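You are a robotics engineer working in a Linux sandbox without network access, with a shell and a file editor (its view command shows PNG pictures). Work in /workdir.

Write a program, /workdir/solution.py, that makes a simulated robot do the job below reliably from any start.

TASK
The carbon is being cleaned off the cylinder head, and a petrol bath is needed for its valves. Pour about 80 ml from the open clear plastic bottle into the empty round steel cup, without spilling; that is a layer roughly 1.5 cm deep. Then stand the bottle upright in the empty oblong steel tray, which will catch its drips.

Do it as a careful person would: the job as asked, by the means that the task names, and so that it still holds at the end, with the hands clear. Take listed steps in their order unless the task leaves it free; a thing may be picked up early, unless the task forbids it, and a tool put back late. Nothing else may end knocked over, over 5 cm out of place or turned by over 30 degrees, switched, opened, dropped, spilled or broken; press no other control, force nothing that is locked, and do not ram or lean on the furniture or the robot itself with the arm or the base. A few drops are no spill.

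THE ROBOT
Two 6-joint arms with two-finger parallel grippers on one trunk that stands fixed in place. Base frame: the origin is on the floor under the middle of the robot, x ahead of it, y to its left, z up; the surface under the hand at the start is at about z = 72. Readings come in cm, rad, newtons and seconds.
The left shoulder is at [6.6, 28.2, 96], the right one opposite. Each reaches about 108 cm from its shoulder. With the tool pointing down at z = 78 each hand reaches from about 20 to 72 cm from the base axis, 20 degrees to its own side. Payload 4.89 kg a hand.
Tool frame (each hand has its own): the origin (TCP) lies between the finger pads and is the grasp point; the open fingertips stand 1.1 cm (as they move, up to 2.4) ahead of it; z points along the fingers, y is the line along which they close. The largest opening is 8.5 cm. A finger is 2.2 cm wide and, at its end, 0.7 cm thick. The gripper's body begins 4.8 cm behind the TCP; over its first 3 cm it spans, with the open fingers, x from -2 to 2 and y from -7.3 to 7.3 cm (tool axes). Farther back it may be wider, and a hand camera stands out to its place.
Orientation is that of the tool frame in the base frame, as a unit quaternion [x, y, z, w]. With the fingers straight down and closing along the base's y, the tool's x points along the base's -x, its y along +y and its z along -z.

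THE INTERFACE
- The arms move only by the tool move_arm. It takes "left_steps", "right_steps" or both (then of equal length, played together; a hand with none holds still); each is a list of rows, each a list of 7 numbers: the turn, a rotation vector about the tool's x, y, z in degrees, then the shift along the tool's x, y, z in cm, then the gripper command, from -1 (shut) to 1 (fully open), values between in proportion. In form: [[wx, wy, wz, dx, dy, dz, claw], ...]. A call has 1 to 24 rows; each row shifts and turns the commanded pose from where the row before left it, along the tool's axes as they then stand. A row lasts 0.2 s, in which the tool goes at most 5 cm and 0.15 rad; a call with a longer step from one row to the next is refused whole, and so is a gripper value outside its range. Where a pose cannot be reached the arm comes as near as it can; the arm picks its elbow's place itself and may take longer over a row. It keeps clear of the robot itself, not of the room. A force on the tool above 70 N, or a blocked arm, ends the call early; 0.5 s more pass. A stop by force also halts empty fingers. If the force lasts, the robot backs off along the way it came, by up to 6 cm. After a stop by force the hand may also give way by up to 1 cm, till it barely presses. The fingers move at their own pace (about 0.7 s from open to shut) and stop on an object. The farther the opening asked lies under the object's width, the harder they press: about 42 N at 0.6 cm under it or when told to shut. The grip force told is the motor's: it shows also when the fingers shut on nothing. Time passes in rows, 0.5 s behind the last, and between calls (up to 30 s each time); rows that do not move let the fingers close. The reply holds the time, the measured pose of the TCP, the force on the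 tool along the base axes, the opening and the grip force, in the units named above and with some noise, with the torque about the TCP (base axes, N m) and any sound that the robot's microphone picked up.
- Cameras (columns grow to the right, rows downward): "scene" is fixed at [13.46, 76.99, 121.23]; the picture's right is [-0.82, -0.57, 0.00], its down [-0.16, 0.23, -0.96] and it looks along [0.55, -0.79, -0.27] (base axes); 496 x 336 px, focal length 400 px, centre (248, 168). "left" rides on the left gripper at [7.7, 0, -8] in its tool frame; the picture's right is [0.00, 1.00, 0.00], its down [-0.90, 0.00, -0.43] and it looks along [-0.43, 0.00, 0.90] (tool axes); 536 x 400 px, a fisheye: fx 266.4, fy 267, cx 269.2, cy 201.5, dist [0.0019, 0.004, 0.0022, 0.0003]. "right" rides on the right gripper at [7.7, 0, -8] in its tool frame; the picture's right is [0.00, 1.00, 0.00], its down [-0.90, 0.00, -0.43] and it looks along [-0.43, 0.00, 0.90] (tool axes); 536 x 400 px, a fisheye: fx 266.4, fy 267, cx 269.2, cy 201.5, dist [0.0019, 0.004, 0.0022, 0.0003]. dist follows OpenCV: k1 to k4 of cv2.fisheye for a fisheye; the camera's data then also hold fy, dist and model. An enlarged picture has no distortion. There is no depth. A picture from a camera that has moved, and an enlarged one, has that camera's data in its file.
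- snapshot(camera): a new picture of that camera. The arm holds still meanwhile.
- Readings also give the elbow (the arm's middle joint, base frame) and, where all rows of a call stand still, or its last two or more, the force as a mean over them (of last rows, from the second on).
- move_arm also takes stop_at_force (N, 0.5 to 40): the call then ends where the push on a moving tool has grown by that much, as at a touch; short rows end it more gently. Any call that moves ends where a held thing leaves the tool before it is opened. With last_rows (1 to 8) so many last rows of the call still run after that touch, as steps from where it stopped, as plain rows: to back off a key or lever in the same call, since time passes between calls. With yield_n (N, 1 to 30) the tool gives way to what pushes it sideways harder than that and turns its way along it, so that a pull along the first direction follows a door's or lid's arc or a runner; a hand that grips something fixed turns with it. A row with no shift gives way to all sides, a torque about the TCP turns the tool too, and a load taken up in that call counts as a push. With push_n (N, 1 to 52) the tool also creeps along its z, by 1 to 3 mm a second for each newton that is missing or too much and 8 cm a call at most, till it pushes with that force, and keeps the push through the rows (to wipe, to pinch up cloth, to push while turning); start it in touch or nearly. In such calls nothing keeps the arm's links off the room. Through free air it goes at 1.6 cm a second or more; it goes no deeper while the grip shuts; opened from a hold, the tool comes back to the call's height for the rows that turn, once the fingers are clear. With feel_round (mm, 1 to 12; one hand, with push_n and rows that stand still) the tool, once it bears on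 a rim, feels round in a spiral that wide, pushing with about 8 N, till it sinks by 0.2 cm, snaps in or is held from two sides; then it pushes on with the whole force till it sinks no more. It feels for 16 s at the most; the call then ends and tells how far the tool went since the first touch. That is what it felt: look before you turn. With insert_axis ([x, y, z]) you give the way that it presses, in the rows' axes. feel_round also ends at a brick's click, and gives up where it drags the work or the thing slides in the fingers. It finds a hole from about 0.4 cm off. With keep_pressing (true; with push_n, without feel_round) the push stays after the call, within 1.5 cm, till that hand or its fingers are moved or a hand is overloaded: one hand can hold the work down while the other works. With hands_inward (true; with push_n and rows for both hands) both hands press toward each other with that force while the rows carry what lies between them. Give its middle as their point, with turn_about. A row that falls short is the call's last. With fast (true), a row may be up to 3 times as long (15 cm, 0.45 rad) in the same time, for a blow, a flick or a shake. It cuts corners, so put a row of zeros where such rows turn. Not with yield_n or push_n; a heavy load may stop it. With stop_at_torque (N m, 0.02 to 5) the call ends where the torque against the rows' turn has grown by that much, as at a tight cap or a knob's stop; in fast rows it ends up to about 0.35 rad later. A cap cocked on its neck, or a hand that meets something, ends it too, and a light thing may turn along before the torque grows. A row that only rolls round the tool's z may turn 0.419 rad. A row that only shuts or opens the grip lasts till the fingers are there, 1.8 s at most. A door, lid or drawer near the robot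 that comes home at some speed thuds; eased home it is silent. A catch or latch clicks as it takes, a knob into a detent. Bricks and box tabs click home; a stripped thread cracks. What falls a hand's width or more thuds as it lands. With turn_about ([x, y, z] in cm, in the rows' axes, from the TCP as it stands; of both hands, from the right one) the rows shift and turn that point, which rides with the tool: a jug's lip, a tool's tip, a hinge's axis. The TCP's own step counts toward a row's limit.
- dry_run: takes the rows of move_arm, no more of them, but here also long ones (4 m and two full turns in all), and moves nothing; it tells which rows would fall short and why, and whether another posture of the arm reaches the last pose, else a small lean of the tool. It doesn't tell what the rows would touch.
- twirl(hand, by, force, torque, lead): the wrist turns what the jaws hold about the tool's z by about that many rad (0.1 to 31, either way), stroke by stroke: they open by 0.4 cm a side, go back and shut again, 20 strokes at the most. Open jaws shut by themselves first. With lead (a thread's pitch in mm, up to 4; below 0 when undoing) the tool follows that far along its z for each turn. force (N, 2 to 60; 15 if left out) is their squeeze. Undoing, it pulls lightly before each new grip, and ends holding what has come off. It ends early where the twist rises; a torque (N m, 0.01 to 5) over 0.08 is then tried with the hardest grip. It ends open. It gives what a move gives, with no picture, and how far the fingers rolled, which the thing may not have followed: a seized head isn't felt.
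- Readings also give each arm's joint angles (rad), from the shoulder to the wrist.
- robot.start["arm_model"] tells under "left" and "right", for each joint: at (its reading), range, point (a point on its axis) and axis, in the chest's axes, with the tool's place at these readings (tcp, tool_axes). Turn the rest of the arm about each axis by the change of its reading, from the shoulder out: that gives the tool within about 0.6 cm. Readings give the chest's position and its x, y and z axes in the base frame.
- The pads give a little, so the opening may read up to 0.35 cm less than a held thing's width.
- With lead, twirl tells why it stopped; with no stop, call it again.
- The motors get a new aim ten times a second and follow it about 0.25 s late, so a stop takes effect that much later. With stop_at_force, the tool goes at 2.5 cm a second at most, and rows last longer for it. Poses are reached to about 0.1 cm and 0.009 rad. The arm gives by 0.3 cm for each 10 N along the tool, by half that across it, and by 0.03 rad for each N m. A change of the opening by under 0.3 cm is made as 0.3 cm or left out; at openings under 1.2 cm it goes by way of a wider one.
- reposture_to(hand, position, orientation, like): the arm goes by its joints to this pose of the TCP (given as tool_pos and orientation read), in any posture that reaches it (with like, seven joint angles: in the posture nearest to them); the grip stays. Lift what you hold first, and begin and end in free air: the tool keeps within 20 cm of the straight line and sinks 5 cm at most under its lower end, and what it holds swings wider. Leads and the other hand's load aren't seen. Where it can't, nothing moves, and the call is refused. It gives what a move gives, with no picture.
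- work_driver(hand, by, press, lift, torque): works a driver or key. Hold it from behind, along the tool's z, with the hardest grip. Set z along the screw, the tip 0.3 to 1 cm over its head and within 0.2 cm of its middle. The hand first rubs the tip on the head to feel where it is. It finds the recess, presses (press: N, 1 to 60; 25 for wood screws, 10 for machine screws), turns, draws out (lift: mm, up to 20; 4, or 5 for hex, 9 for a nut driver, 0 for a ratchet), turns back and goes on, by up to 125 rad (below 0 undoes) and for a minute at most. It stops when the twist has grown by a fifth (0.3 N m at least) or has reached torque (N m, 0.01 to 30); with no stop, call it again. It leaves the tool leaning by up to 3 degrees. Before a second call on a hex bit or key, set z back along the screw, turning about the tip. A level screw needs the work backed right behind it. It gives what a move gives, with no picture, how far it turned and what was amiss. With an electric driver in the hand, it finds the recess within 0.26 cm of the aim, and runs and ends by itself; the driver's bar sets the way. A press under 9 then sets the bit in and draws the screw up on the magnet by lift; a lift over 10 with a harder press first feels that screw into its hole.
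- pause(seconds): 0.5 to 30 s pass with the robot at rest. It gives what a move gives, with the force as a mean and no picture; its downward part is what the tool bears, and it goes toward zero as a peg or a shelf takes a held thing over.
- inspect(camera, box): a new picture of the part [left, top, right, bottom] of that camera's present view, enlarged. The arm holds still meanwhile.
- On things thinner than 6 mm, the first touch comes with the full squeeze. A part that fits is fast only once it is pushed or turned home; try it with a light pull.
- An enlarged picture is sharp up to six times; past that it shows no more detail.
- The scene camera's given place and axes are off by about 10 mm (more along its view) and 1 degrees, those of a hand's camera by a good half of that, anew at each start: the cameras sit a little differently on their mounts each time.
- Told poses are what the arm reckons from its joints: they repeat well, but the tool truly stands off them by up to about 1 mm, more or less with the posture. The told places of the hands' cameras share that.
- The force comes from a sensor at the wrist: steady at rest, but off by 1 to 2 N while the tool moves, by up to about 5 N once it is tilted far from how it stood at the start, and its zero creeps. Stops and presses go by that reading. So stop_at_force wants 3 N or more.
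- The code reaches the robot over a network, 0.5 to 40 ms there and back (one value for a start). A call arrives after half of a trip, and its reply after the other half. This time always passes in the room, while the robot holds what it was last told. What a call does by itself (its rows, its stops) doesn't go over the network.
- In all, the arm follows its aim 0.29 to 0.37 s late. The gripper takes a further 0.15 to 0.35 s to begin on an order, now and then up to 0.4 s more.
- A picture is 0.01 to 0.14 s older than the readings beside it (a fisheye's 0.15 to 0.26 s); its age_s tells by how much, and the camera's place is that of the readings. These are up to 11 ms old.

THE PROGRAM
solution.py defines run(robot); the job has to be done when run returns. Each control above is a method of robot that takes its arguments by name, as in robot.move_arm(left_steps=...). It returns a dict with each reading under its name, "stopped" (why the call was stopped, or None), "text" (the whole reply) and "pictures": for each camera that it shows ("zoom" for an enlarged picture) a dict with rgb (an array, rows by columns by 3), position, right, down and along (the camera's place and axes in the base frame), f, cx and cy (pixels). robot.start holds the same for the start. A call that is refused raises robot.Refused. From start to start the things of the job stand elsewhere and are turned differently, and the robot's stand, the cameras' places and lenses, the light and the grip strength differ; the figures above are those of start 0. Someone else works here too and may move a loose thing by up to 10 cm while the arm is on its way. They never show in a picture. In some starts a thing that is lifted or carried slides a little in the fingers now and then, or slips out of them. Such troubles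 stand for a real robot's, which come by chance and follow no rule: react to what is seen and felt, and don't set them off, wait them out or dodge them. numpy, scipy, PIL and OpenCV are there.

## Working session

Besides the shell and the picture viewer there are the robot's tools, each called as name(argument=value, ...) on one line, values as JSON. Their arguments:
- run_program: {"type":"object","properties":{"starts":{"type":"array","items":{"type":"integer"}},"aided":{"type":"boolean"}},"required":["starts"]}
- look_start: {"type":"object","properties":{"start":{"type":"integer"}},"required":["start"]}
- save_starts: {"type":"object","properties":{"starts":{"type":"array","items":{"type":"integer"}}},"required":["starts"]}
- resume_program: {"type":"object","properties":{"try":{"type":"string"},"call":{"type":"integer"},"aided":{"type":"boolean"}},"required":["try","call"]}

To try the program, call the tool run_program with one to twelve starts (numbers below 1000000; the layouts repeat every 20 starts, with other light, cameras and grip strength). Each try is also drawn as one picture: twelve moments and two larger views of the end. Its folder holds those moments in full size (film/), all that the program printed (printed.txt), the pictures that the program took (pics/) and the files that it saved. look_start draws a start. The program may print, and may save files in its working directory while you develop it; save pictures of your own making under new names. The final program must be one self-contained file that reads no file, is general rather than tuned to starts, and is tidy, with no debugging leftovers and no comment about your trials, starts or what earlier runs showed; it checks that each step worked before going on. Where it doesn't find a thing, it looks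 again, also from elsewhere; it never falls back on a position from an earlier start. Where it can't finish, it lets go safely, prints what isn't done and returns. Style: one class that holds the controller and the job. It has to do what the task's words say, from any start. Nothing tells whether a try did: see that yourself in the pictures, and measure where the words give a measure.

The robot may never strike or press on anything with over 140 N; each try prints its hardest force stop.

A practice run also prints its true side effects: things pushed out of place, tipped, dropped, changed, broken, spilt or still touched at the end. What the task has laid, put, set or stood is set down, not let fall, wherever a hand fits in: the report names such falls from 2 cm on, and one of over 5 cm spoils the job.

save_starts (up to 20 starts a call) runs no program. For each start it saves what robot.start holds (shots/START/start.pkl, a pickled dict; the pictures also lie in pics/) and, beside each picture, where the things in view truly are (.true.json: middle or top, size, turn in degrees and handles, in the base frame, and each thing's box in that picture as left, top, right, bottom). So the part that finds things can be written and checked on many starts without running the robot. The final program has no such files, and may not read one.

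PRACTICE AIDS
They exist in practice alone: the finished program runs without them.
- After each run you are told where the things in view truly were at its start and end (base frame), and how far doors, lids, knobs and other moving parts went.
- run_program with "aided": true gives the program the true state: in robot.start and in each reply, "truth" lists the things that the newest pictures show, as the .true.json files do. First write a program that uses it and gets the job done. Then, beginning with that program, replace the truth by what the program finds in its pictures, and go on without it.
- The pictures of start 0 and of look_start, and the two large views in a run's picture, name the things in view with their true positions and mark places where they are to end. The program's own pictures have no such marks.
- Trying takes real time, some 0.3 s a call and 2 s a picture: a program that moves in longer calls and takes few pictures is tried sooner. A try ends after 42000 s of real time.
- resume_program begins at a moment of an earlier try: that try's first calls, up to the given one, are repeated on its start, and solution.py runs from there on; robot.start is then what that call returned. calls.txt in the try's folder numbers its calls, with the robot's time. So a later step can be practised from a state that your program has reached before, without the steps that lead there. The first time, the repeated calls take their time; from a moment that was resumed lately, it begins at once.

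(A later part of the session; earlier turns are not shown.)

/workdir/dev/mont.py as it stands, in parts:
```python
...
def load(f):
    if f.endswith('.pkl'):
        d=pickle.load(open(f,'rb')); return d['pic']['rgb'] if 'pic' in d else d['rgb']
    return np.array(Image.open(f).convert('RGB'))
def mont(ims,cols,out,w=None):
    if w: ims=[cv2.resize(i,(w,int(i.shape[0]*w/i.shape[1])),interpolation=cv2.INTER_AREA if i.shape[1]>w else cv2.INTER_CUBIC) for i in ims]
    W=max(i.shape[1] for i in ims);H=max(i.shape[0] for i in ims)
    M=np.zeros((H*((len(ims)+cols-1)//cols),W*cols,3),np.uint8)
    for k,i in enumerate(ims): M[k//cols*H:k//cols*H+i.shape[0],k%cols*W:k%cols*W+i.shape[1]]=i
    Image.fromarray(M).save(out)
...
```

run_program(starts=[100,101,102,103,104,105,106,107,108,109,110,111])

```text
start 100: the program ran to its end; ended at 140 s after 169 calls; force stops 0; side effects: none; picture: runs/016_start100/film.png
truly, at the start (base frame, cm): petrol bottle middle [96.6, 21.1, 101.0], turned -90.0 degrees; steel rinsing cup middle [65.2, 29.7, 75.8], turned -21.0 degrees; wash tray top [51.0, -11.0, 72.3], turned -88.0 degrees; cylinder head middle [85.0, 18.3, 96.0], turned -90.0 degrees; scooter wheel middle [78.5, 71.2, 92.7], turned to 0.0 degrees (shut 0.0, open 360.0); large intake valve middle [45.9, 43.0, 72.8], turned -90.0 degrees; T-handle scraper middle [83.2, 4.9, 91.4], turned 177.0 degrees; bottle cap middle [50.0, 33.0, 72.8], turned -90.0 degrees; small exhaust valve middle [45.9, 49.0, 72.7], turned -90.0 degrees; steel wash tray middle [51.0, -11.0, 74.1], turned -90.0 degrees
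truly, at the end (base frame, cm): petrol bottle middle [51.2, -11.5, 82.4], turned -115.0 degrees; steel rinsing cup middle [65.2, 29.7, 75.8], turned -21.0 degrees; wash tray top [51.0, -11.0, 72.3], turned -89.0 degrees; steel wash tray middle [51.0, -11.0, 74.1], turned -90.0 degrees; T-handle scraper middle [83.2, 4.9, 91.4], turned 177.0 degrees; cream-handled pick middle [83.5, 2.3, 91.3], turned -6.0 degrees; narrow oily rag middle [81.7, -15.4, 90.1], its own corners [[74.1, -16.5, 88.7], [81.2, -23.1, 89.6], [88.7, -14.7, 92.1], [81.3, -8.1, 91.6]], 76% lying open
truly, parts that move: scooter wheel turns from 0 (shut) to 360 (open) degrees: 0 at the start, 0 to 0 on the way, 0 at the end
The cup holds about 78 ml, 1.42 cm deep.
The bottle stands in the tray.

start 101: the program ran to its end; ended at 131 s after 162 calls; force stops 0; side effects: none; picture: runs/016_start101/film.png
truly, at the start (base frame, cm): petrol bottle middle [91.6, 16.1, 101.0], turned -90.0 degrees; steel rinsing cup middle [50.6, 14.3, 75.8], turned -109.0 degrees; wash tray top [46.0, -16.0, 72.3], turned -88.0 degrees; T-handle scraper middle [78.2, -0.1, 91.4], turned 177.0 degrees; cream-handled pick middle [78.5, -2.7, 91.3], turned -6.0 degrees; narrow oily rag middle [76.7, -20.4, 90.1], its own corners [[69.1, -21.5, 88.7], [76.2, -28.1, 89.6], [83.7, -19.7, 92.1], [76.3, -13.1, 91.6]], 76% lying open; small rag middle [74.8, -30.3, 89.8], its own corners [[68.7, -27.3, 89.1], [70.9, -34.7, 87.7], [80.9, -33.4, 90.9], [79.0, -25.5, 90.1]], 79% lying open; cylinder head middle [80.0, 13.3, 96.0], turned -90.0 degrees; large oily rag middle [88.0, -23.9, 93.0], its own corners [[80.7, -33.1, 89.7], [91.8, -34.9, 89.6], [100.3, -13.8, 92.7], [78.6, -18.8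, 90.6]], 29% lying open; paste tin lid middle [92.1, -2.2, 96.9], turned -90.0 degrees; steel wash tray middle [46.0, -16.0, 74.1], turned -90.0 degrees; bottle cap middle [45.0, 28.0, 72.8], turned -90.0 degrees; grinding paste tin middle [92.1, -2.2, 93.9], turned -90.0 degrees
truly, at the end (base frame, cm): petrol bottle middle [46.3, -17.4, 82.4], turned -120.0 degrees; steel rinsing cup middle [50.6, 14.3, 75.8], turned -109.0 degrees; wash tray top [46.0, -16.0, 72.3], turned -89.0 degrees; steel wash tray middle [46.0, -16.0, 74.1], turned -90.0 degrees; T-handle scraper middle [78.2, -0.1, 91.4], turned 177.0 degrees; cream-handled pick middle [78.5, -2.7, 91.3], turned -6.0 degrees
The cup holds about 81 ml, 1.47 cm deep.
The bottle stands in the tray.

start 102: the program ran to its end; ended at 130 s after 153 calls; force stops 0; side effects: none; picture: runs/016_start102/film.png
truly, at the start (base frame, cm): petrol bottle middle [91.6, 11.1, 101.0], turned -90.0 degrees; steel rinsing cup middle [59.8, 10.8, 75.8], turned -51.0 degrees; wash tray top [46.0, -21.0, 72.3], turned -89.0 degrees; cylinder head middle [80.0, 8.3, 96.0], turned -90.0 degrees; T-handle scraper middle [78.2, -5.1, 91.4], turned 177.0 degrees; cream-handled pick middle [78.5, -7.7, 91.3], turned -6.0 degrees; narrow oily rag middle [76.7, -25.4, 90.1], its own corners [[69.1, -26.5, 88.7], [76.2, -33.1, 89.6], [83.7, -24.7, 92.1], [76.3, -18.1, 91.6]], 76% lying open; small rag middle [74.8, -35.4, 89.8], its own corners [[68.7, -32.3, 89.1], [70.9, -39.7, 87.7], [80.9, -38.4, 90.9], [79.0, -30.5, 90.1]], 79% lying open; bottle cap middle [45.0, 23.0, 72.8], turned -90.0 degrees; large oily rag middle [88.0, -28.9, 93.0], its own corners [[80.6, -38.1, 89.7],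 [91.8, -39.9, 89.6], [100.3, -18.8, 92.7], [78.6, -23.8, 90.6]], 29% lying open
truly, at the end (base frame, cm): petrol bottle middle [45.7, -21.8, 82.4], turned -119.0 degrees; steel rinsing cup middle [59.8, 10.8, 75.8], turned -51.0 degrees; wash tray top [46.0, -21.0, 72.3], turned -89.0 degrees; T-handle scraper middle [78.2, -5.1, 91.4], turned 177.0 degrees; steel wash tray middle [46.0, -21.0, 74.1], turned -90.0 degrees; cream-handled pick middle [78.5, -7.7, 91.3], turned -6.0 degrees
truly, parts that move: scooter wheel turns from 0 (shut) to 360 (open) degrees: 0 at the start, 0 to 0 on the way, 0 at the end
The cup holds about 79 ml, 1.43 cm deep.
The bottle stands in the tray.

start 103: the program ran to its end; ended at 131 s after 149 calls; force stops 0; side effects: none; picture: runs/016_start103/film.png
truly, at the start (base frame, cm): petrol bottle middle [91.6, 16.1, 101.0], turned -90.0 degrees; steel rinsing cup middle [32.3, 14.5, 75.8], turned 22.0 degrees; wash tray top [46.0, -16.0, 72.3], turned -88.0 degrees; cylinder head middle [80.0, 13.3, 96.0], turned -90.0 degrees; bottle cap middle [45.0, 28.0, 72.8], turned -90.0 degrees; T-handle scraper middle [78.2, -0.1, 91.4], turned 177.0 degrees; large intake valve middle [40.9, 38.0, 72.8], turned -90.0 degrees
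truly, at the end (base frame, cm): petrol bottle middle [45.1, -16.7, 82.4], turned -121.0 degrees; steel rinsing cup middle [32.3, 14.5, 75.8], turned 22.0 degrees; wash tray top [46.0, -16.0, 72.3], turned -89.0 degrees; steel wash tray middle [46.0, -16.0, 74.1], turned -90.0 degrees; T-handle scraper middle [78.2, -0.1, 91.4], turned 177.0 degrees; cream-handled pick middle [78.5, -2.7, 91.3], turned -6.0 degrees
The cup holds about 83 ml, 1.51 cm deep.
The bottle stands in the tray.

start 104: the program ran to its end; ended at 121 s after 131 calls; force stops 0; side effects: none; picture: runs/016_start104/film.png
truly, at the start (base frame, cm): petrol bottle middle [91.6, 16.1, 101.0], turned -90.0 degrees; steel rinsing cup middle [38.6, 12.4, 75.8], turned 120.0 degrees; wash tray top [46.0, -16.0, 72.3], turned -88.0 degrees; narrow oily rag middle [76.7, -20.4, 90.1], its own corners [[69.1, -21.5, 88.7], [76.2, -28.1, 89.6], [83.7, -19.7, 92.1], [76.3, -13.1, 91.6]], 76% lying open; T-handle scraper middle [78.2, -0.1, 91.4], turned 177.0 degrees; small rag middle [74.8, -30.3, 89.8], its own corners [[68.7, -27.3, 89.1], [70.9, -34.7, 87.7], [80.9, -33.4, 90.9], [79.0, -25.5, 90.1]], 79% lying open; large oily rag middle [88.0, -23.9, 93.0], its own corners [[80.7, -33.1, 89.7], [91.8, -34.9, 89.6], [100.3, -13.8, 92.7], [78.6, -18.8, 90.6]], 29% lying open; steel wash tray middle [46.0, -16.0, 74.1], turned -90.0 degrees; cylinder head middle [80.0, 13.3, 96.0], turned -90.0 degrees
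truly, at the end (base frame, cm): petrol bottle middle [46.8, -16.6, 82.4], turned -120.0 degrees; steel rinsing cup middle [38.6, 12.4, 75.8], turned 120.0 degrees; wash tray top [46.0, -16.0, 72.3], turned -88.0 degrees; T-handle scraper middle [78.2, -0.1, 91.4], turned 177.0 degrees; steel wash tray middle [46.0, -16.0, 74.1], turned -90.0 degrees; cream-handled pick middle [78.5, -2.7, 91.3], turned -6.0 degrees
The cup holds about 74 ml, 1.34 cm deep.
The bottle stands in the tray.

start 105: the program ran to its end; ended at 124 s after 143 calls; force stops 0; side effects: none; picture: runs/016_start105/film.png
truly, at the start (base frame, cm): petrol bottle middle [96.6, 11.1, 101.0], turned -90.0 degrees; steel rinsing cup middle [61.9, 13.0, 75.8], turned -140.0 degrees; wash tray top [51.0, -21.0, 72.3], turned -89.0 degrees; narrow oily rag middle [81.7, -25.4, 90.1], its own corners [[74.1, -26.5, 88.7], [81.2, -33.1, 89.6], [88.7, -24.7, 92.1], [81.3, -18.1, 91.6]], 76% lying open; small rag middle [79.8, -35.4, 89.8], its own corners [[73.7, -32.3, 89.1], [75.9, -39.7, 87.7], [85.9, -38.4, 90.9], [84.0, -30.5, 90.1]], 79% lying open; T-handle scraper middle [83.2, -5.1, 91.4], turned 177.0 degrees; cream-handled pick middle [83.5, -7.7, 91.3], turned -6.0 degrees; large oily rag middle [93.0, -28.9, 93.0], its own corners [[85.6, -38.1, 89.7], [96.8, -39.9, 89.6], [105.3, -18.8, 92.7], [83.6, -23.8, 90.6]], 29% lying open; cylinder head middle [85.0, 8.3, 96.0], turned -90.0 degrees; steel wash tray middle [51.0, -21.0, 74.1], turned -90.0 degrees; paste tin lid middle [97.1, -7.2, 96.9], turned -90.0 degrees
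truly, at the end (base frame, cm): petrol bottle middle [50.6, -21.7, 82.4], turned -118.0 degrees; steel rinsing cup middle [61.9, 13.0, 75.8], turned -140.0 degrees; wash tray top [51.0, -21.0, 72.3], turned -89.0 degrees; steel wash tray middle [51.0, -21.0, 74.1], turned -90.0 degrees; T-handle scraper middle [83.2, -5.1, 91.4], turned 177.0 degrees; cream-handled pick middle [83.5, -7.7, 91.3], turned -6.0 degrees
truly, parts that move: scooter wheel turns from 0 (shut) to 360 (open) degrees: 0 at the start, 0 to 0 on the way, 0 at the end
The cup holds about 80 ml, 1.45 cm deep.
The bottle stands in the tray.

start 106: the program ran to its end; ended at 124 s after 151 calls; force stops 0; side effects: none; picture: runs/016_start106/film.png
truly, at the start (base frame, cm): petrol bottle middle [96.6, 21.1, 101.0], turned -90.0 degrees; steel rinsing cup middle [66.7, 17.9, 75.8], turned -62.0 degrees; wash tray top [51.0, -11.0, 72.3], turned -89.0 degrees; cylinder head middle [85.0, 18.3, 96.0], turned -90.0 degrees; T-handle scraper middle [83.2, 4.9, 91.4], turned 177.0 degrees; bottle cap middle [50.0, 33.0, 72.8], turned -90.0 degrees
truly, at the end (base frame, cm): petrol bottle middle [52.3, -12.0, 82.4], turned -114.0 degrees; steel rinsing cup middle [66.7, 17.9, 75.8], turned -62.0 degrees; wash tray top [51.0, -11.0, 72.3], turned -89.0 degrees; steel wash tray middle [51.0, -11.0, 74.1], turned -90.0 degrees; T-handle scraper middle [83.2, 4.9, 91.4], turned 177.0 degrees; cream-handled pick middle [83.5, 2.3, 91.3], turned -6.0 degrees; narrow oily rag middle [81.7, -15.4, 90.1], its own corners [[74.1, -16.5, 88.7], [81.2, -23.1, 89.6], [88.7, -14.7, 92.1], [81.3, -8.1, 91.6]], 76% lying open
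The cup holds about 74 ml, 1.35 cm deep.
The bottle stands in the tray.

start 107: the program ran to its end; ended at 119 s after 149 calls; force stops 0; side effects: none; picture: runs/016_start107/film.png
truly, at the start (base frame, cm): petrol bottle middle [96.6, 16.1, 101.0], turned -90.0 degrees; steel rinsing cup middle [66.9, 15.2, 75.8], turned 91.0 degrees; wash tray top [51.0, -16.0, 72.3], turned -88.0 degrees; T-handle scraper middle [83.2, -0.1, 91.4], turned 177.0 degrees; narrow oily rag middle [81.7, -20.4, 90.1], its own corners [[74.1, -21.5, 88.7], [81.2, -28.1, 89.6], [88.7, -19.7, 92.1], [81.3, -13.1, 91.6]], 76% lying open; cream-handled pick middle [83.5, -2.7, 91.3], turned -6.0 degrees; small rag middle [79.8, -30.3, 89.8], its own corners [[73.7, -27.3, 89.1], [75.9, -34.7, 87.7], [85.9, -33.4, 90.9], [84.0, -25.5, 90.1]], 79% lying open; steel wash tray middle [51.0, -16.0, 74.1], turned -90.0 degrees; cylinder head middle [85.0, 13.3, 96.0], turned -90.0 degrees
truly, at the end (base frame, cm): petrol bottle middle [49.7, -14.2, 82.4], turned -117.0 degrees; steel rinsing cup middle [66.9, 15.2, 75.8], turned 91.0 degrees; wash tray top [51.0, -16.0, 72.3], turned -89.0 degrees; T-handle scraper middle [83.2, -0.1, 91.4], turned 177.0 degrees; steel wash tray middle [51.0, -16.0, 74.1], turned -90.0 degrees; cream-handled pick middle [83.5, -2.7, 91.3], turned -6.0 degrees
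truly, parts that move: scooter wheel turns from 0 (shut) to 360 (open) degrees: 0 at the start, 0 to 0 on the way, 0 at the end
The cup holds about 81 ml, 1.46 cm deep.
The bottle stands in the tray.

start 108: the program ran to its end; ended at 133 s after 168 calls; force stops 0; side effects: none; picture: runs/016_start108/film.png
truly, at the start (base frame, cm): petrol bottle middle [96.6, 11.1, 101.0], turned -90.0 degrees; steel rinsing cup middle [31.6, 12.7, 75.8], turned -135.0 degrees; wash tray top [51.0, -21.0, 72.3], turned -88.0 degrees; T-handle scraper middle [83.2, -5.1, 91.4], turned 177.0 degrees; cream-handled pick middle [83.5, -7.7, 91.3], turned -6.0 degrees; narrow oily rag middle [81.7, -25.4, 90.1], its own corners [[74.1, -26.5, 88.7], [81.2, -33.1, 89.6], [88.7, -24.7, 92.1], [81.3, -18.1, 91.6]], 76% lying open; small rag middle [79.8, -35.3, 89.8], its own corners [[73.7, -32.3, 89.1], [75.9, -39.7, 87.7], [85.9, -38.4, 90.9], [84.0, -30.5, 90.1]], 79% lying open; steel wash tray middle [51.0, -21.0, 74.1], turned -90.0 degrees; cylinder head middle [85.0, 8.3, 96.0], turned -90.0 degrees
truly, at the end (base frame, cm): petrol bottle middle [51.3, -21.7, 82.4], turned -119.0 degrees; steel rinsing cup middle [31.6, 12.7, 75.8], turned -135.0 degrees; wash tray top [51.0, -21.0, 72.3], turned -89.0 degrees; steel wash tray middle [51.0, -21.0, 74.1], turned -90.0 degrees; T-handle scraper middle [83.2, -5.1, 91.4], turned 177.0 degrees; cream-handled pick middle [83.5, -7.7, 91.3], turned -6.0 degrees
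truly, parts that move: scooter wheel turns from 0 (shut) to 360 (open) degrees: 0 at the start, 0 to 0 on the way, 0 at the end
The cup holds about 86 ml, 1.56 cm deep.
The bottle stands in the tray.

start 109: the program ran to its end; ended at 124 s after 146 calls; force stops 0; side effects: none; picture: runs/016_start109/film.png
truly, at the start (base frame, cm): petrol bottle middle [91.6, 16.1, 101.0], turned -90.0 degrees; steel rinsing cup middle [53.3, 7.6, 75.8], turned -23.0 degrees; wash tray top [46.0, -16.0, 72.3], turned -88.0 degrees; cylinder head middle [80.0, 13.3, 96.0], turned -90.0 degrees; T-handle scraper middle [78.2, -0.1, 91.4], turned 177.0 degrees
truly, at the end (base frame, cm): petrol bottle middle [44.7, -16.9, 82.4], turned -122.0 degrees; steel rinsing cup middle [53.3, 7.6, 75.8], turned -23.0 degrees; wash tray top [46.0, -16.0, 72.3], turned -89.0 degrees; steel wash tray middle [46.0, -16.0, 74.1], turned -90.0 degrees; T-handle scraper middle [78.2, -0.1, 91.4], turned 177.0 degrees; cream-handled pick middle [78.5, -2.7, 91.3], turned -6.0 degrees
The cup holds about 84 ml, 1.52 cm deep.
The bottle stands in the tray.

start 110: the program ran to its end; ended at 138 s after 162 calls; force stops 0; side effects: none; picture: runs/016_start110/film.png
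truly, at the start (base frame, cm): petrol bottle middle [91.6, 16.1, 101.0], turned -90.0 degrees; steel rinsing cup middle [35.8, 7.4, 75.8], turned 129.0 degrees; wash tray top [46.0, -16.0, 72.3], turned -88.0 degrees; T-handle scraper middle [78.2, -0.1, 91.4], turned 177.0 degrees; narrow oily rag middle [76.7, -20.4, 90.1], its own corners [[69.1, -21.5, 88.7], [76.2, -28.1, 89.6], [83.7, -19.7, 92.1], [76.3, -13.1, 91.6]], 76% lying open; cream-handled pick middle [78.5, -2.7, 91.3], turned -6.0 degrees; small rag middle [74.8, -30.3, 89.8], its own corners [[68.7, -27.3, 89.1], [70.9, -34.7, 87.7], [80.9, -33.4, 90.9], [79.0, -25.5, 90.1]], 79% lying open; cylinder head middle [80.0, 13.3, 96.0], turned -90.0 degrees; large oily rag middle [88.0, -23.9, 93.0], its own corners [[80.7, -33.1, 89.7], [91.8, -34.9, 89.6], [100.3, -13.8, 92.7], [78.6, -18.8, 90.6]], 29% lying open; steel wash tray middle [46.0, -16.0, 74.1], turned -90.0 degrees; paste tin lid middle [92.1, -2.2, 96.9], turned -90.0 degrees; grinding paste tin middle [92.1, -2.2, 93.9], turned -90.0 degrees
truly, at the end (base frame, cm): petrol bottle middle [45.9, -15.4, 82.4], turned -119.0 degrees; steel rinsing cup middle [35.8, 7.4, 75.8], turned 129.0 degrees; wash tray top [46.0, -16.0, 72.3], turned -88.0 degrees; T-handle scraper middle [78.2, -0.1, 91.4], turned 177.0 degrees; steel wash tray middle [46.0, -16.0, 74.1], turned -90.0 degrees; cream-handled pick middle [78.5, -2.7, 91.3], turned -6.0 degrees
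The cup holds about 77 ml, 1.40 cm deep.
The bottle stands in the tray.

start 111: the program ran to its end; ended at 132 s after 159 calls; force stops 0; side effects: none; picture: runs/016_start111/film.png
truly, at the start (base frame, cm): petrol bottle middle [91.6, 16.1, 101.0], turned -90.0 degrees; steel rinsing cup middle [45.0, 16.2, 75.8], turned -177.0 degrees; wash tray top [46.0, -16.0, 72.3], turned -88.0 degrees; T-handle scraper middle [78.2, -0.1, 91.4], turned 177.0 degrees; narrow oily rag middle [76.7, -20.4, 90.1], its own corners [[69.1, -21.5, 88.7], [76.2, -28.1, 89.6], [83.7, -19.7, 92.1], [76.3, -13.1, 91.6]], 76% lying open; cream-handled pick middle [78.5, -2.7, 91.3], turned -6.0 degrees; small rag middle [74.8, -30.3, 89.8], its own corners [[68.7, -27.3, 89.1], [70.9, -34.7, 87.7], [80.9, -33.4, 90.9], [79.0, -25.5, 90.1]], 79% lying open; large oily rag middle [88.0, -23.9, 93.0], its own corners [[80.7, -33.1, 89.7], [91.8, -34.9, 89.6], [100.3, -13.8, 92.7], [78.6, -18.8, 90.6]], 29% lying open; cylinder head middle [80.0, 13.3, 96.0], turned -90.0 degrees; steel wash tray middle [46.0, -16.0, 74.1], turned -90.0 degrees; paste tin lid middle [92.1, -2.2, 96.9], turned -90.0 degrees
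truly, at the end (base frame, cm): petrol bottle middle [44.8, -15.8, 82.4], turned -121.0 degrees; steel rinsing cup middle [45.0, 16.2, 75.8], turned -177.0 degrees; wash tray top [46.0, -16.0, 72.3], turned -88.0 degrees; steel wash tray middle [46.0, -16.0, 74.1], turned -90.0 degrees; T-handle scraper middle [78.2, -0.1, 91.4], turned 177.0 degrees; cream-handled pick middle [78.5, -2.7, 91.3], turned -6.0 degrees
The cup holds about 85 ml, 1.54 cm deep.
The bottle stands in the tray.
```

View /workdir/runs/016_start104/film.png

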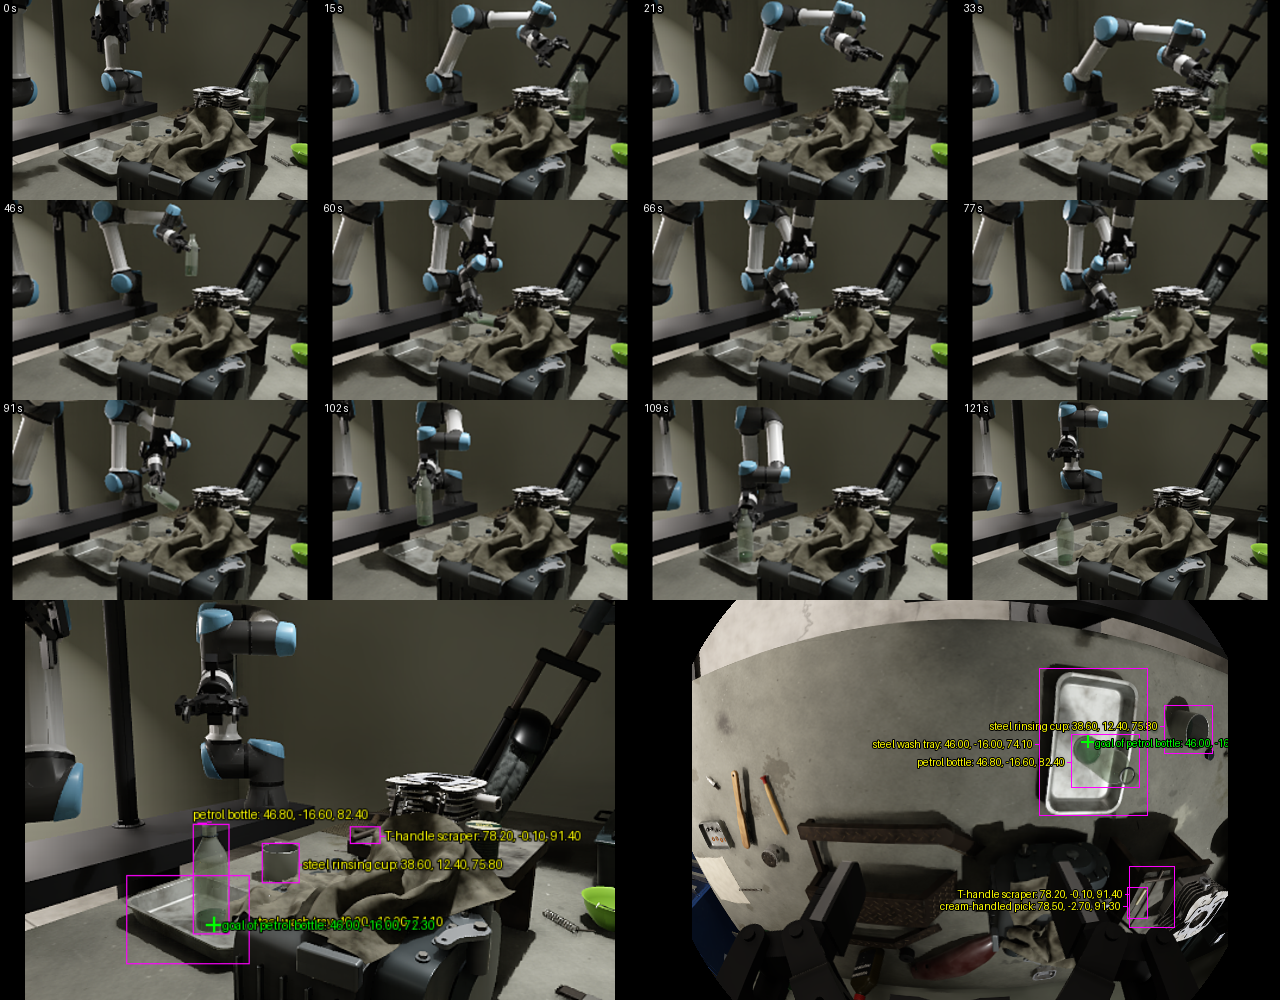

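run_program(starts=[112,113,114,115,116,117,118,119])

```text
start 112: the program ran to its end; ended at 128 s after 161 calls; force stops 0; side effects: none; picture: runs/017_start112/film.png
truly, at the start (base frame, cm): petrol bottle middle [96.6, 16.1, 101.0], turned -90.0 degrees; steel rinsing cup middle [37.4, 20.2, 75.8], turned 141.0 degrees; wash tray top [51.0, -16.0, 72.3], turned -88.0 degrees; cylinder head middle [85.0, 13.3, 96.0], turned -90.0 degrees
truly, at the end (base frame, cm): petrol bottle middle [50.8, -16.6, 82.4], turned -118.0 degrees; steel rinsing cup middle [37.4, 20.2, 75.8], turned 140.0 degrees; wash tray top [51.0, -16.0, 72.3], turned -88.0 degrees; steel wash tray middle [51.0, -16.0, 74.1], turned -90.0 degrees; T-handle scraper middle [83.2, -0.1, 91.4], turned 177.0 degrees; cream-handled pick middle [83.5, -2.7, 91.3], turned -6.0 degrees
The cup holds about 84 ml, 1.52 cm deep.
The bottle stands in the tray.

start 113: the program ran to its end; ended at 121 s after 154 calls; force stops 0; side effects: none; picture: runs/017_start113/film.png
truly, at the start (base frame, cm): petrol bottle middle [96.6, 16.1, 101.0], turned -90.0 degrees; steel rinsing cup middle [63.3, 7.4, 75.8], turned 178.0 degrees; wash tray top [51.0, -16.0, 72.3], turned -89.0 degrees; cylinder head middle [85.0, 13.3, 96.0], turned -90.0 degrees
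truly, at the end (base frame, cm): petrol bottle middle [50.6, -16.9, 82.4], turned -117.0 degrees; steel rinsing cup middle [63.3, 7.4, 75.8], turned 178.0 degrees; wash tray top [51.0, -16.0, 72.3], turned -89.0 degrees; steel wash tray middle [51.0, -16.0, 74.1], turned -90.0 degrees; T-handle scraper middle [83.2, -0.1, 91.4], turned 177.0 degrees; cream-handled pick middle [83.5, -2.7, 91.3], turned -6.0 degrees
The cup holds about 88 ml, 1.59 cm deep.
The bottle stands in the tray.

start 114: the program ran to its end; ended at 127 s after 164 calls; force stops 0; side effects: none; picture: runs/017_start114/film.png
truly, at the start (base frame, cm): petrol bottle middle [91.6, 16.1, 101.0], turned -90.0 degrees; steel rinsing cup middle [49.7, 0.9, 75.8], turned 80.0 degrees; wash tray top [46.0, -16.0, 72.3], turned -89.0 degrees; cylinder head middle [80.0, 13.3, 96.0], turned -90.0 degrees; small rag middle [74.8, -30.4, 89.8], its own corners [[68.7, -27.3, 89.1], [70.9, -34.7, 87.7], [80.9, -33.4, 90.9], [79.0, -25.5, 90.1]], 79% lying open; narrow oily rag middle [76.7, -20.4, 90.1], its own corners [[69.1, -21.5, 88.7], [76.2, -28.1, 89.6], [83.7, -19.7, 92.1], [76.3, -13.1, 91.6]], 76% lying open; T-handle scraper middle [78.2, -0.1, 91.4], turned 177.0 degrees; cream-handled pick middle [78.5, -2.7, 91.3], turned -6.0 degrees; large oily rag middle [88.0, -23.9, 93.0], its own corners [[80.7, -33.1, 89.7], [91.8, -34.9, 89.6], [100.3, -13.8, 92.7], [78.6, -18.8, 90.6]], 29% lying open; low wooden stool middle [83.2, 9.3, 81.5], turned -90.0 degrees
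truly, at the end (base frame, cm): petrol bottle middle [45.7, -16.7, 82.4], turned -120.0 degrees; steel rinsing cup middle [49.7, 0.9, 75.8], turned 80.0 degrees; wash tray top [46.0, -16.0, 72.3], turned -89.0 degrees; steel wash tray middle [46.0, -16.0, 74.1], turned -90.0 degrees; T-handle scraper middle [78.2, -0.1, 91.4], turned 177.0 degrees; cream-handled pick middle [78.5, -2.7, 91.3], turned -6.0 degrees
The cup holds about 81 ml, 1.47 cm deep.
The bottle stands in the tray.

start 115: the program ran to its end; ended at 117 s after 134 calls; force stops 0; side effects: none; picture: runs/017_start115/film.png
truly, at the start (base frame, cm): petrol bottle middle [91.6, 16.1, 101.0], turned -90.0 degrees; steel rinsing cup middle [46.6, 12.3, 75.8], turned 76.0 degrees; wash tray top [46.0, -16.0, 72.3], turned -89.0 degrees; cylinder head middle [80.0, 13.3, 96.0], turned -90.0 degrees; T-handle scraper middle [78.2, -0.1, 91.4], turned 177.0 degrees; low wooden stool middle [83.2, 9.3, 81.5], turned -90.0 degrees; cream-handled pick middle [78.5, -2.7, 91.3], turned -6.0 degrees
truly, at the end (base frame, cm): petrol bottle middle [46.9, -16.8, 82.4], turned -120.0 degrees; steel rinsing cup middle [46.6, 12.3, 75.8], turned 76.0 degrees; wash tray top [46.0, -16.0, 72.3], turned -89.0 degrees; T-handle scraper middle [78.2, -0.1, 91.4], turned 177.0 degrees; steel wash tray middle [46.0, -16.0, 74.1], turned -90.0 degrees; cream-handled pick middle [78.5, -2.7, 91.3], turned -6.0 degrees; narrow oily rag middle [76.7, -20.4, 90.1], its own corners [[69.1, -21.5, 88.7], [76.2, -28.1, 89.6], [83.7, -19.7, 92.1], [76.3, -13.1, 91.6]], 76% lying open
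The cup holds about 79 ml, 1.44 cm deep.
The bottle stands in the tray.

start 116: the program ran to its end; ended at 124 s after 147 calls; force stops 0; side effects: none; picture: runs/017_start116/film.png
truly, at the start (base frame, cm): petrol bottle middle [96.6, 16.1, 101.0], turned -90.0 degrees; steel rinsing cup middle [62.2, 27.0, 75.8], turned 169.0 degrees; wash tray top [51.0, -16.0, 72.3], turned -88.0 degrees; cylinder head middle [85.0, 13.3, 96.0], turned -90.0 degrees; T-handle scraper middle [83.2, -0.1, 91.4], turned 177.0 degrees; narrow oily rag middle [81.7, -20.4, 90.1], its own corners [[74.1, -21.5, 88.7], [81.2, -28.1, 89.6], [88.7, -19.7, 92.1], [81.3, -13.1, 91.6]], 76% lying open; small rag middle [79.8, -30.3, 89.8], its own corners [[73.7, -27.3, 89.1], [75.9, -34.7, 87.7], [85.9, -33.4, 90.9], [84.0, -25.5, 90.1]], 79% lying open; cream-handled pick middle [83.5, -2.7, 91.3], turned -6.0 degrees; steel wash tray middle [51.0, -16.0, 74.1], turned -90.0 degrees; bottle cap middle [50.0, 28.0, 72.8], turned -90.0 degrees
truly, at the end (base frame, cm): petrol bottle middle [49.8, -16.5, 82.4], turned -118.0 degrees; steel rinsing cup middle [62.2, 27.0, 75.8], turned 169.0 degrees; wash tray top [51.0, -16.0, 72.3], turned -88.0 degrees; steel wash tray middle [51.0, -16.0, 74.1], turned -90.0 degrees; T-handle scraper middle [83.2, -0.1, 91.4], turned 177.0 degrees; cream-handled pick middle [83.5, -2.7, 91.3], turned -6.0 degrees
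truly, parts that move: scooter wheel turns from 0 (shut) to 360 (open) degrees: 0 at the start, 0 to 0 on the way, 0 at the end
The cup holds about 74 ml, 1.34 cm deep.
The bottle stands in the tray.

start 117: the program ran to its end; ended at 116 s after 135 calls; force stops 0; side effects: none; picture: runs/017_start117/film.png
truly, at the start (base frame, cm): petrol bottle middle [96.6, 16.1, 101.0], turned -90.0 degrees; steel rinsing cup middle [62.0, 1.4, 75.8], turned -124.0 degrees; wash tray top [51.0, -16.0, 72.3], turned -89.0 degrees; small rag middle [79.8, -30.4, 89.8], its own corners [[73.7, -27.3, 89.1], [75.9, -34.7, 87.7], [85.9, -33.4, 90.9], [84.0, -25.5, 90.1]], 79% lying open; cylinder head middle [85.0, 13.3, 96.0], turned -90.0 degrees; narrow oily rag middle [81.7, -20.4, 90.1], its own corners [[74.1, -21.5, 88.7], [81.2, -28.1, 89.6], [88.7, -19.7, 92.1], [81.3, -13.1, 91.6]], 76% lying open; T-handle scraper middle [83.2, -0.1, 91.4], turned 177.0 degrees
truly, at the end (base frame, cm): petrol bottle middle [51.5, -17.1, 82.4], turned -117.0 degrees; steel rinsing cup middle [62.0, 1.4, 75.8], turned -124.0 degrees; wash tray top [51.0, -16.0, 72.3], turned -89.0 degrees; steel wash tray middle [51.0, -16.0, 74.1], turned -90.0 degrees; T-handle scraper middle [83.2, -0.1, 91.4], turned 177.0 degrees; cream-handled pick middle [83.5, -2.7, 91.3], turned -6.0 degrees; narrow oily rag middle [81.7, -20.4, 90.1], its own corners [[74.1, -21.5, 88.7], [81.2, -28.1, 89.6], [88.7, -19.7, 92.1], [81.3, -13.1, 91.6]], 76% lying open
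The cup holds about 77 ml, 1.39 cm deep.
The bottle stands in the tray.

start 118: the program ran to its end; ended at 121 s after 149 calls; force stops 0; side effects: none; picture: runs/017_start118/film.png
truly, at the start (base frame, cm): petrol bottle middle [91.6, 16.1, 101.0], turned -90.0 degrees; steel rinsing cup middle [44.8, 18.3, 75.8], turned 63.0 degrees; wash tray top [46.0, -16.0, 72.3], turned -88.0 degrees; cylinder head middle [80.0, 13.3, 96.0], turned -90.0 degrees; T-handle scraper middle [78.2, -0.1, 91.4], turned 177.0 degrees; cream-handled pick middle [78.5, -2.7, 91.3], turned -6.0 degrees; narrow oily rag middle [76.7, -20.4, 90.1], its own corners [[69.1, -21.5, 88.7], [76.2, -28.1, 89.6], [83.7, -19.7, 92.1], [76.3, -13.1, 91.6]], 76% lying open; small rag middle [74.8, -30.3, 89.8], its own corners [[68.7, -27.3, 89.1], [70.9, -34.7, 87.7], [80.9, -33.4, 90.9], [79.0, -25.5, 90.1]], 79% lying open
truly, at the end (base frame, cm): petrol bottle middle [46.1, -16.1, 82.4], turned -120.0 degrees; steel rinsing cup middle [44.8, 18.3, 75.8], turned 63.0 degrees; wash tray top [46.0, -16.0, 72.3], turned -89.0 degrees; T-handle scraper middle [78.2, -0.1, 91.4], turned 177.0 degrees; steel wash tray middle [46.0, -16.0, 74.1], turned -90.0 degrees; cream-handled pick middle [78.5, -2.7, 91.3], turned -6.0 degrees
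The cup holds about 82 ml, 1.48 cm deep.
The bottle stands in the tray.

start 119: the program ran to its end; ended at 122 s after 150 calls; force stops 0; side effects: none; picture: runs/017_start119/film.png
truly, at the start (base frame, cm): petrol bottle middle [91.6, 11.1, 101.0], turned -90.0 degrees; steel rinsing cup middle [60.5, 8.5, 75.8], turned -147.0 degrees; wash tray top [46.0, -21.0, 72.3], turned -89.0 degrees; cylinder head middle [80.0, 8.3, 96.0], turned -90.0 degrees; T-handle scraper middle [78.2, -5.1, 91.4], turned 177.0 degrees
truly, at the end (base frame, cm): petrol bottle middle [45.2, -19.7, 82.4], turned -123.0 degrees; steel rinsing cup middle [60.5, 8.5, 75.8], turned -147.0 degrees; wash tray top [46.0, -21.0, 72.3], turned -89.0 degrees; T-handle scraper middle [78.2, -5.1, 91.4], turned 177.0 degrees; steel wash tray middle [46.0, -21.0, 74.1], turned -90.0 degrees; cream-handled pick middle [78.5, -7.7, 91.3], turned -6.0 degrees
truly, parts that move: scooter wheel turns from 0 (shut) to 360 (open) degrees: 0 at the start, 0 to 0 on the way, 0 at the end
The cup holds about 75 ml, 1.36 cm deep.
The bottle stands in the tray.
```

```bash
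cd /workdir; ls runs/016_start104 runs/016_start104/film; ls runs/016_start104/pics | wc -l; ls runs/016_start104/pics | tail -30; cat dev/mont.py; cat dev/drops.py
```

```text
runs/016_start104:
calls.txt
film
film.png
pics
printed.txt
solution.py

runs/016_start104/film:
00_0s.png
01_15s.png
02_21s.png
03_33s.png
04_46s.png
05_60s.png
06_66s.png
07_77s.png
08_91s.png
09_102s.png
10_109s.png
11_121s.png
152
114_left.json
114_left.png
116_zoom.json
116_zoom.png
120_zoom.json
120_zoom.png
122_zoom.json
122_zoom.png
124_zoom.json
124_zoom.png
129_left.json
129_left.png
130_right.json
130_right.png
133_left.json
133_left.png
134_right.json
134_right.png
136_left.json
136_left.png
140_left.json
140_left.png
141_right.json
141_right.png
145_left.json
145_left.png
146_zoom.json
146_zoom.png
148_zoom.json
148_zoom.png
import sys,pickle,numpy as np,cv2
from PIL import Image
def load(f):
    if f.endswith('.pkl'):
        d=pickle.load(open(f,'rb')); return d['pic']['rgb'] if 'pic' in d else d['rgb']
    return np.array(Image.open(f).convert('RGB'))
def mont(ims,cols,out,w=None):
    if w: ims=[cv2.resize(i,(w,int(i.shape[0]*w/i.shape[1])),interpolation=cv2.INTER_AREA if i.shape[1]>w else cv2.INTER_CUBIC) for i in ims]
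    W=max(i.shape[1] for i in ims);H=max(i.shape[0] for i in ims)
    M=np.zeros((H*((len(ims)+cols-1)//cols),W*cols,3),np.uint8)
    for k,i in enumerate(ims): M[k//cols*H:k//cols*H+i.shape[0],k%cols*W:k%cols*W+i.shape[1]]=i
    Image.fromarray(M).save(out)
if __name__=='__main__':
    mont([load(f) for f in sys.argv[3:]],int(sys.argv[1]),'/tmp/m.png',int(sys.argv[2]))
import sys; sys.path.insert(0,'/workdir/dev')
from lib import *
m=build(); j=job(m); ims=[]
for r in runs(sys.argv[1]):
    G=tagged(r,'read_gauge')
    if not G: continue
    cup=G[-1]['cup']; T=[d for d in tagged(r,'survey') if d['clock']>G[-1]['clock']]
    x,y=np.meshgrid(np.arange(-16,16,.1),np.arange(-16,16,.1)); pts=np.stack([cup[0]-y,cup[1]-x,np.full_like(x,72)],-1)
    a=j.sample(T[-1]['pic'],T[-1]['pic']['rgb'],pts); b=cv2.resize(G[-1]['pic']['rgb'],(320,320))
    im=np.vstack([b,a]); cv2.putText(im,r[-4:],(4,16),0,.6,(255,255,0),1); ims.append(im)
mont(ims,6 if len(ims)>8 else 4,'/tmp/m.png',260 if len(ims)>8 else 320)
```

```bash
cd /workdir; cat > dev/final_check.py <<'E'
import sys,glob,json,os; sys.path.insert(0,'/workdir/dev')
import numpy as np,cv2
from mont import mont,load
runs=sorted(glob.glob('runs/016_*')+glob.glob('runs/017_*')) if len(sys.argv)<2 else sorted(glob.glob(sys.argv[1]))
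A=[];B=[]
for r in runs:
    calls=open(r+'/calls.txt').read().split('\n')
    zs=sorted(glob.glob(r+'/pics/*_zoom.png'))
    g=[z for z in zs if json.load(open(z[:-3]+'json'))['along'][2]<-0.6 and json.load(open(z[:-3]+'json'))['along'][1]>0.2]
    im=cv2.resize(load(g[-1]),(256,256),interpolation=cv2.INTER_AREA); cv2.putText(im,r[-3:],(4,16),0,.6,(255,255,0),1); A.append(im)
    f=sorted(glob.glob(r+'/film/*.png'))[-1]; im=load(f).copy(); cv2.putText(im,r[-3:],(4,26),0,1,(255,255,0),2); B.append(im)
mont(A,5,'/tmp/cups.png'); mont(B,4,'/tmp/ends.png',340)
E
python dev/final_check.py; tail -25 runs/016_start104/calls.txt | cut -c1-150
```

```text
107 85.1 s inspect
108 86.4 s pause
109 86.5 s inspect
110 87.7 s pause
111 87.7 s inspect
112 90.8 s move_arm
113 96.2 s move_arm
114 96.2 s snapshot
115 96.3 s snapshot
116 101.7 s move_arm
117 101.7 s snapshot
118 101.7 s snapshot
119 105.7 s move_arm
120 105.7 s snapshot
121 108.5 s move_arm
122 111.1 s move_arm
123 111.1 s snapshot
124 111.1 s snapshot
125 113.9 s move_arm
126 117.9 s move_arm
127 118.0 s snapshot
128 118.2 s inspect
129 119.2 s move_arm
130 119.3 s inspect
131 120.7 s move_arm
```

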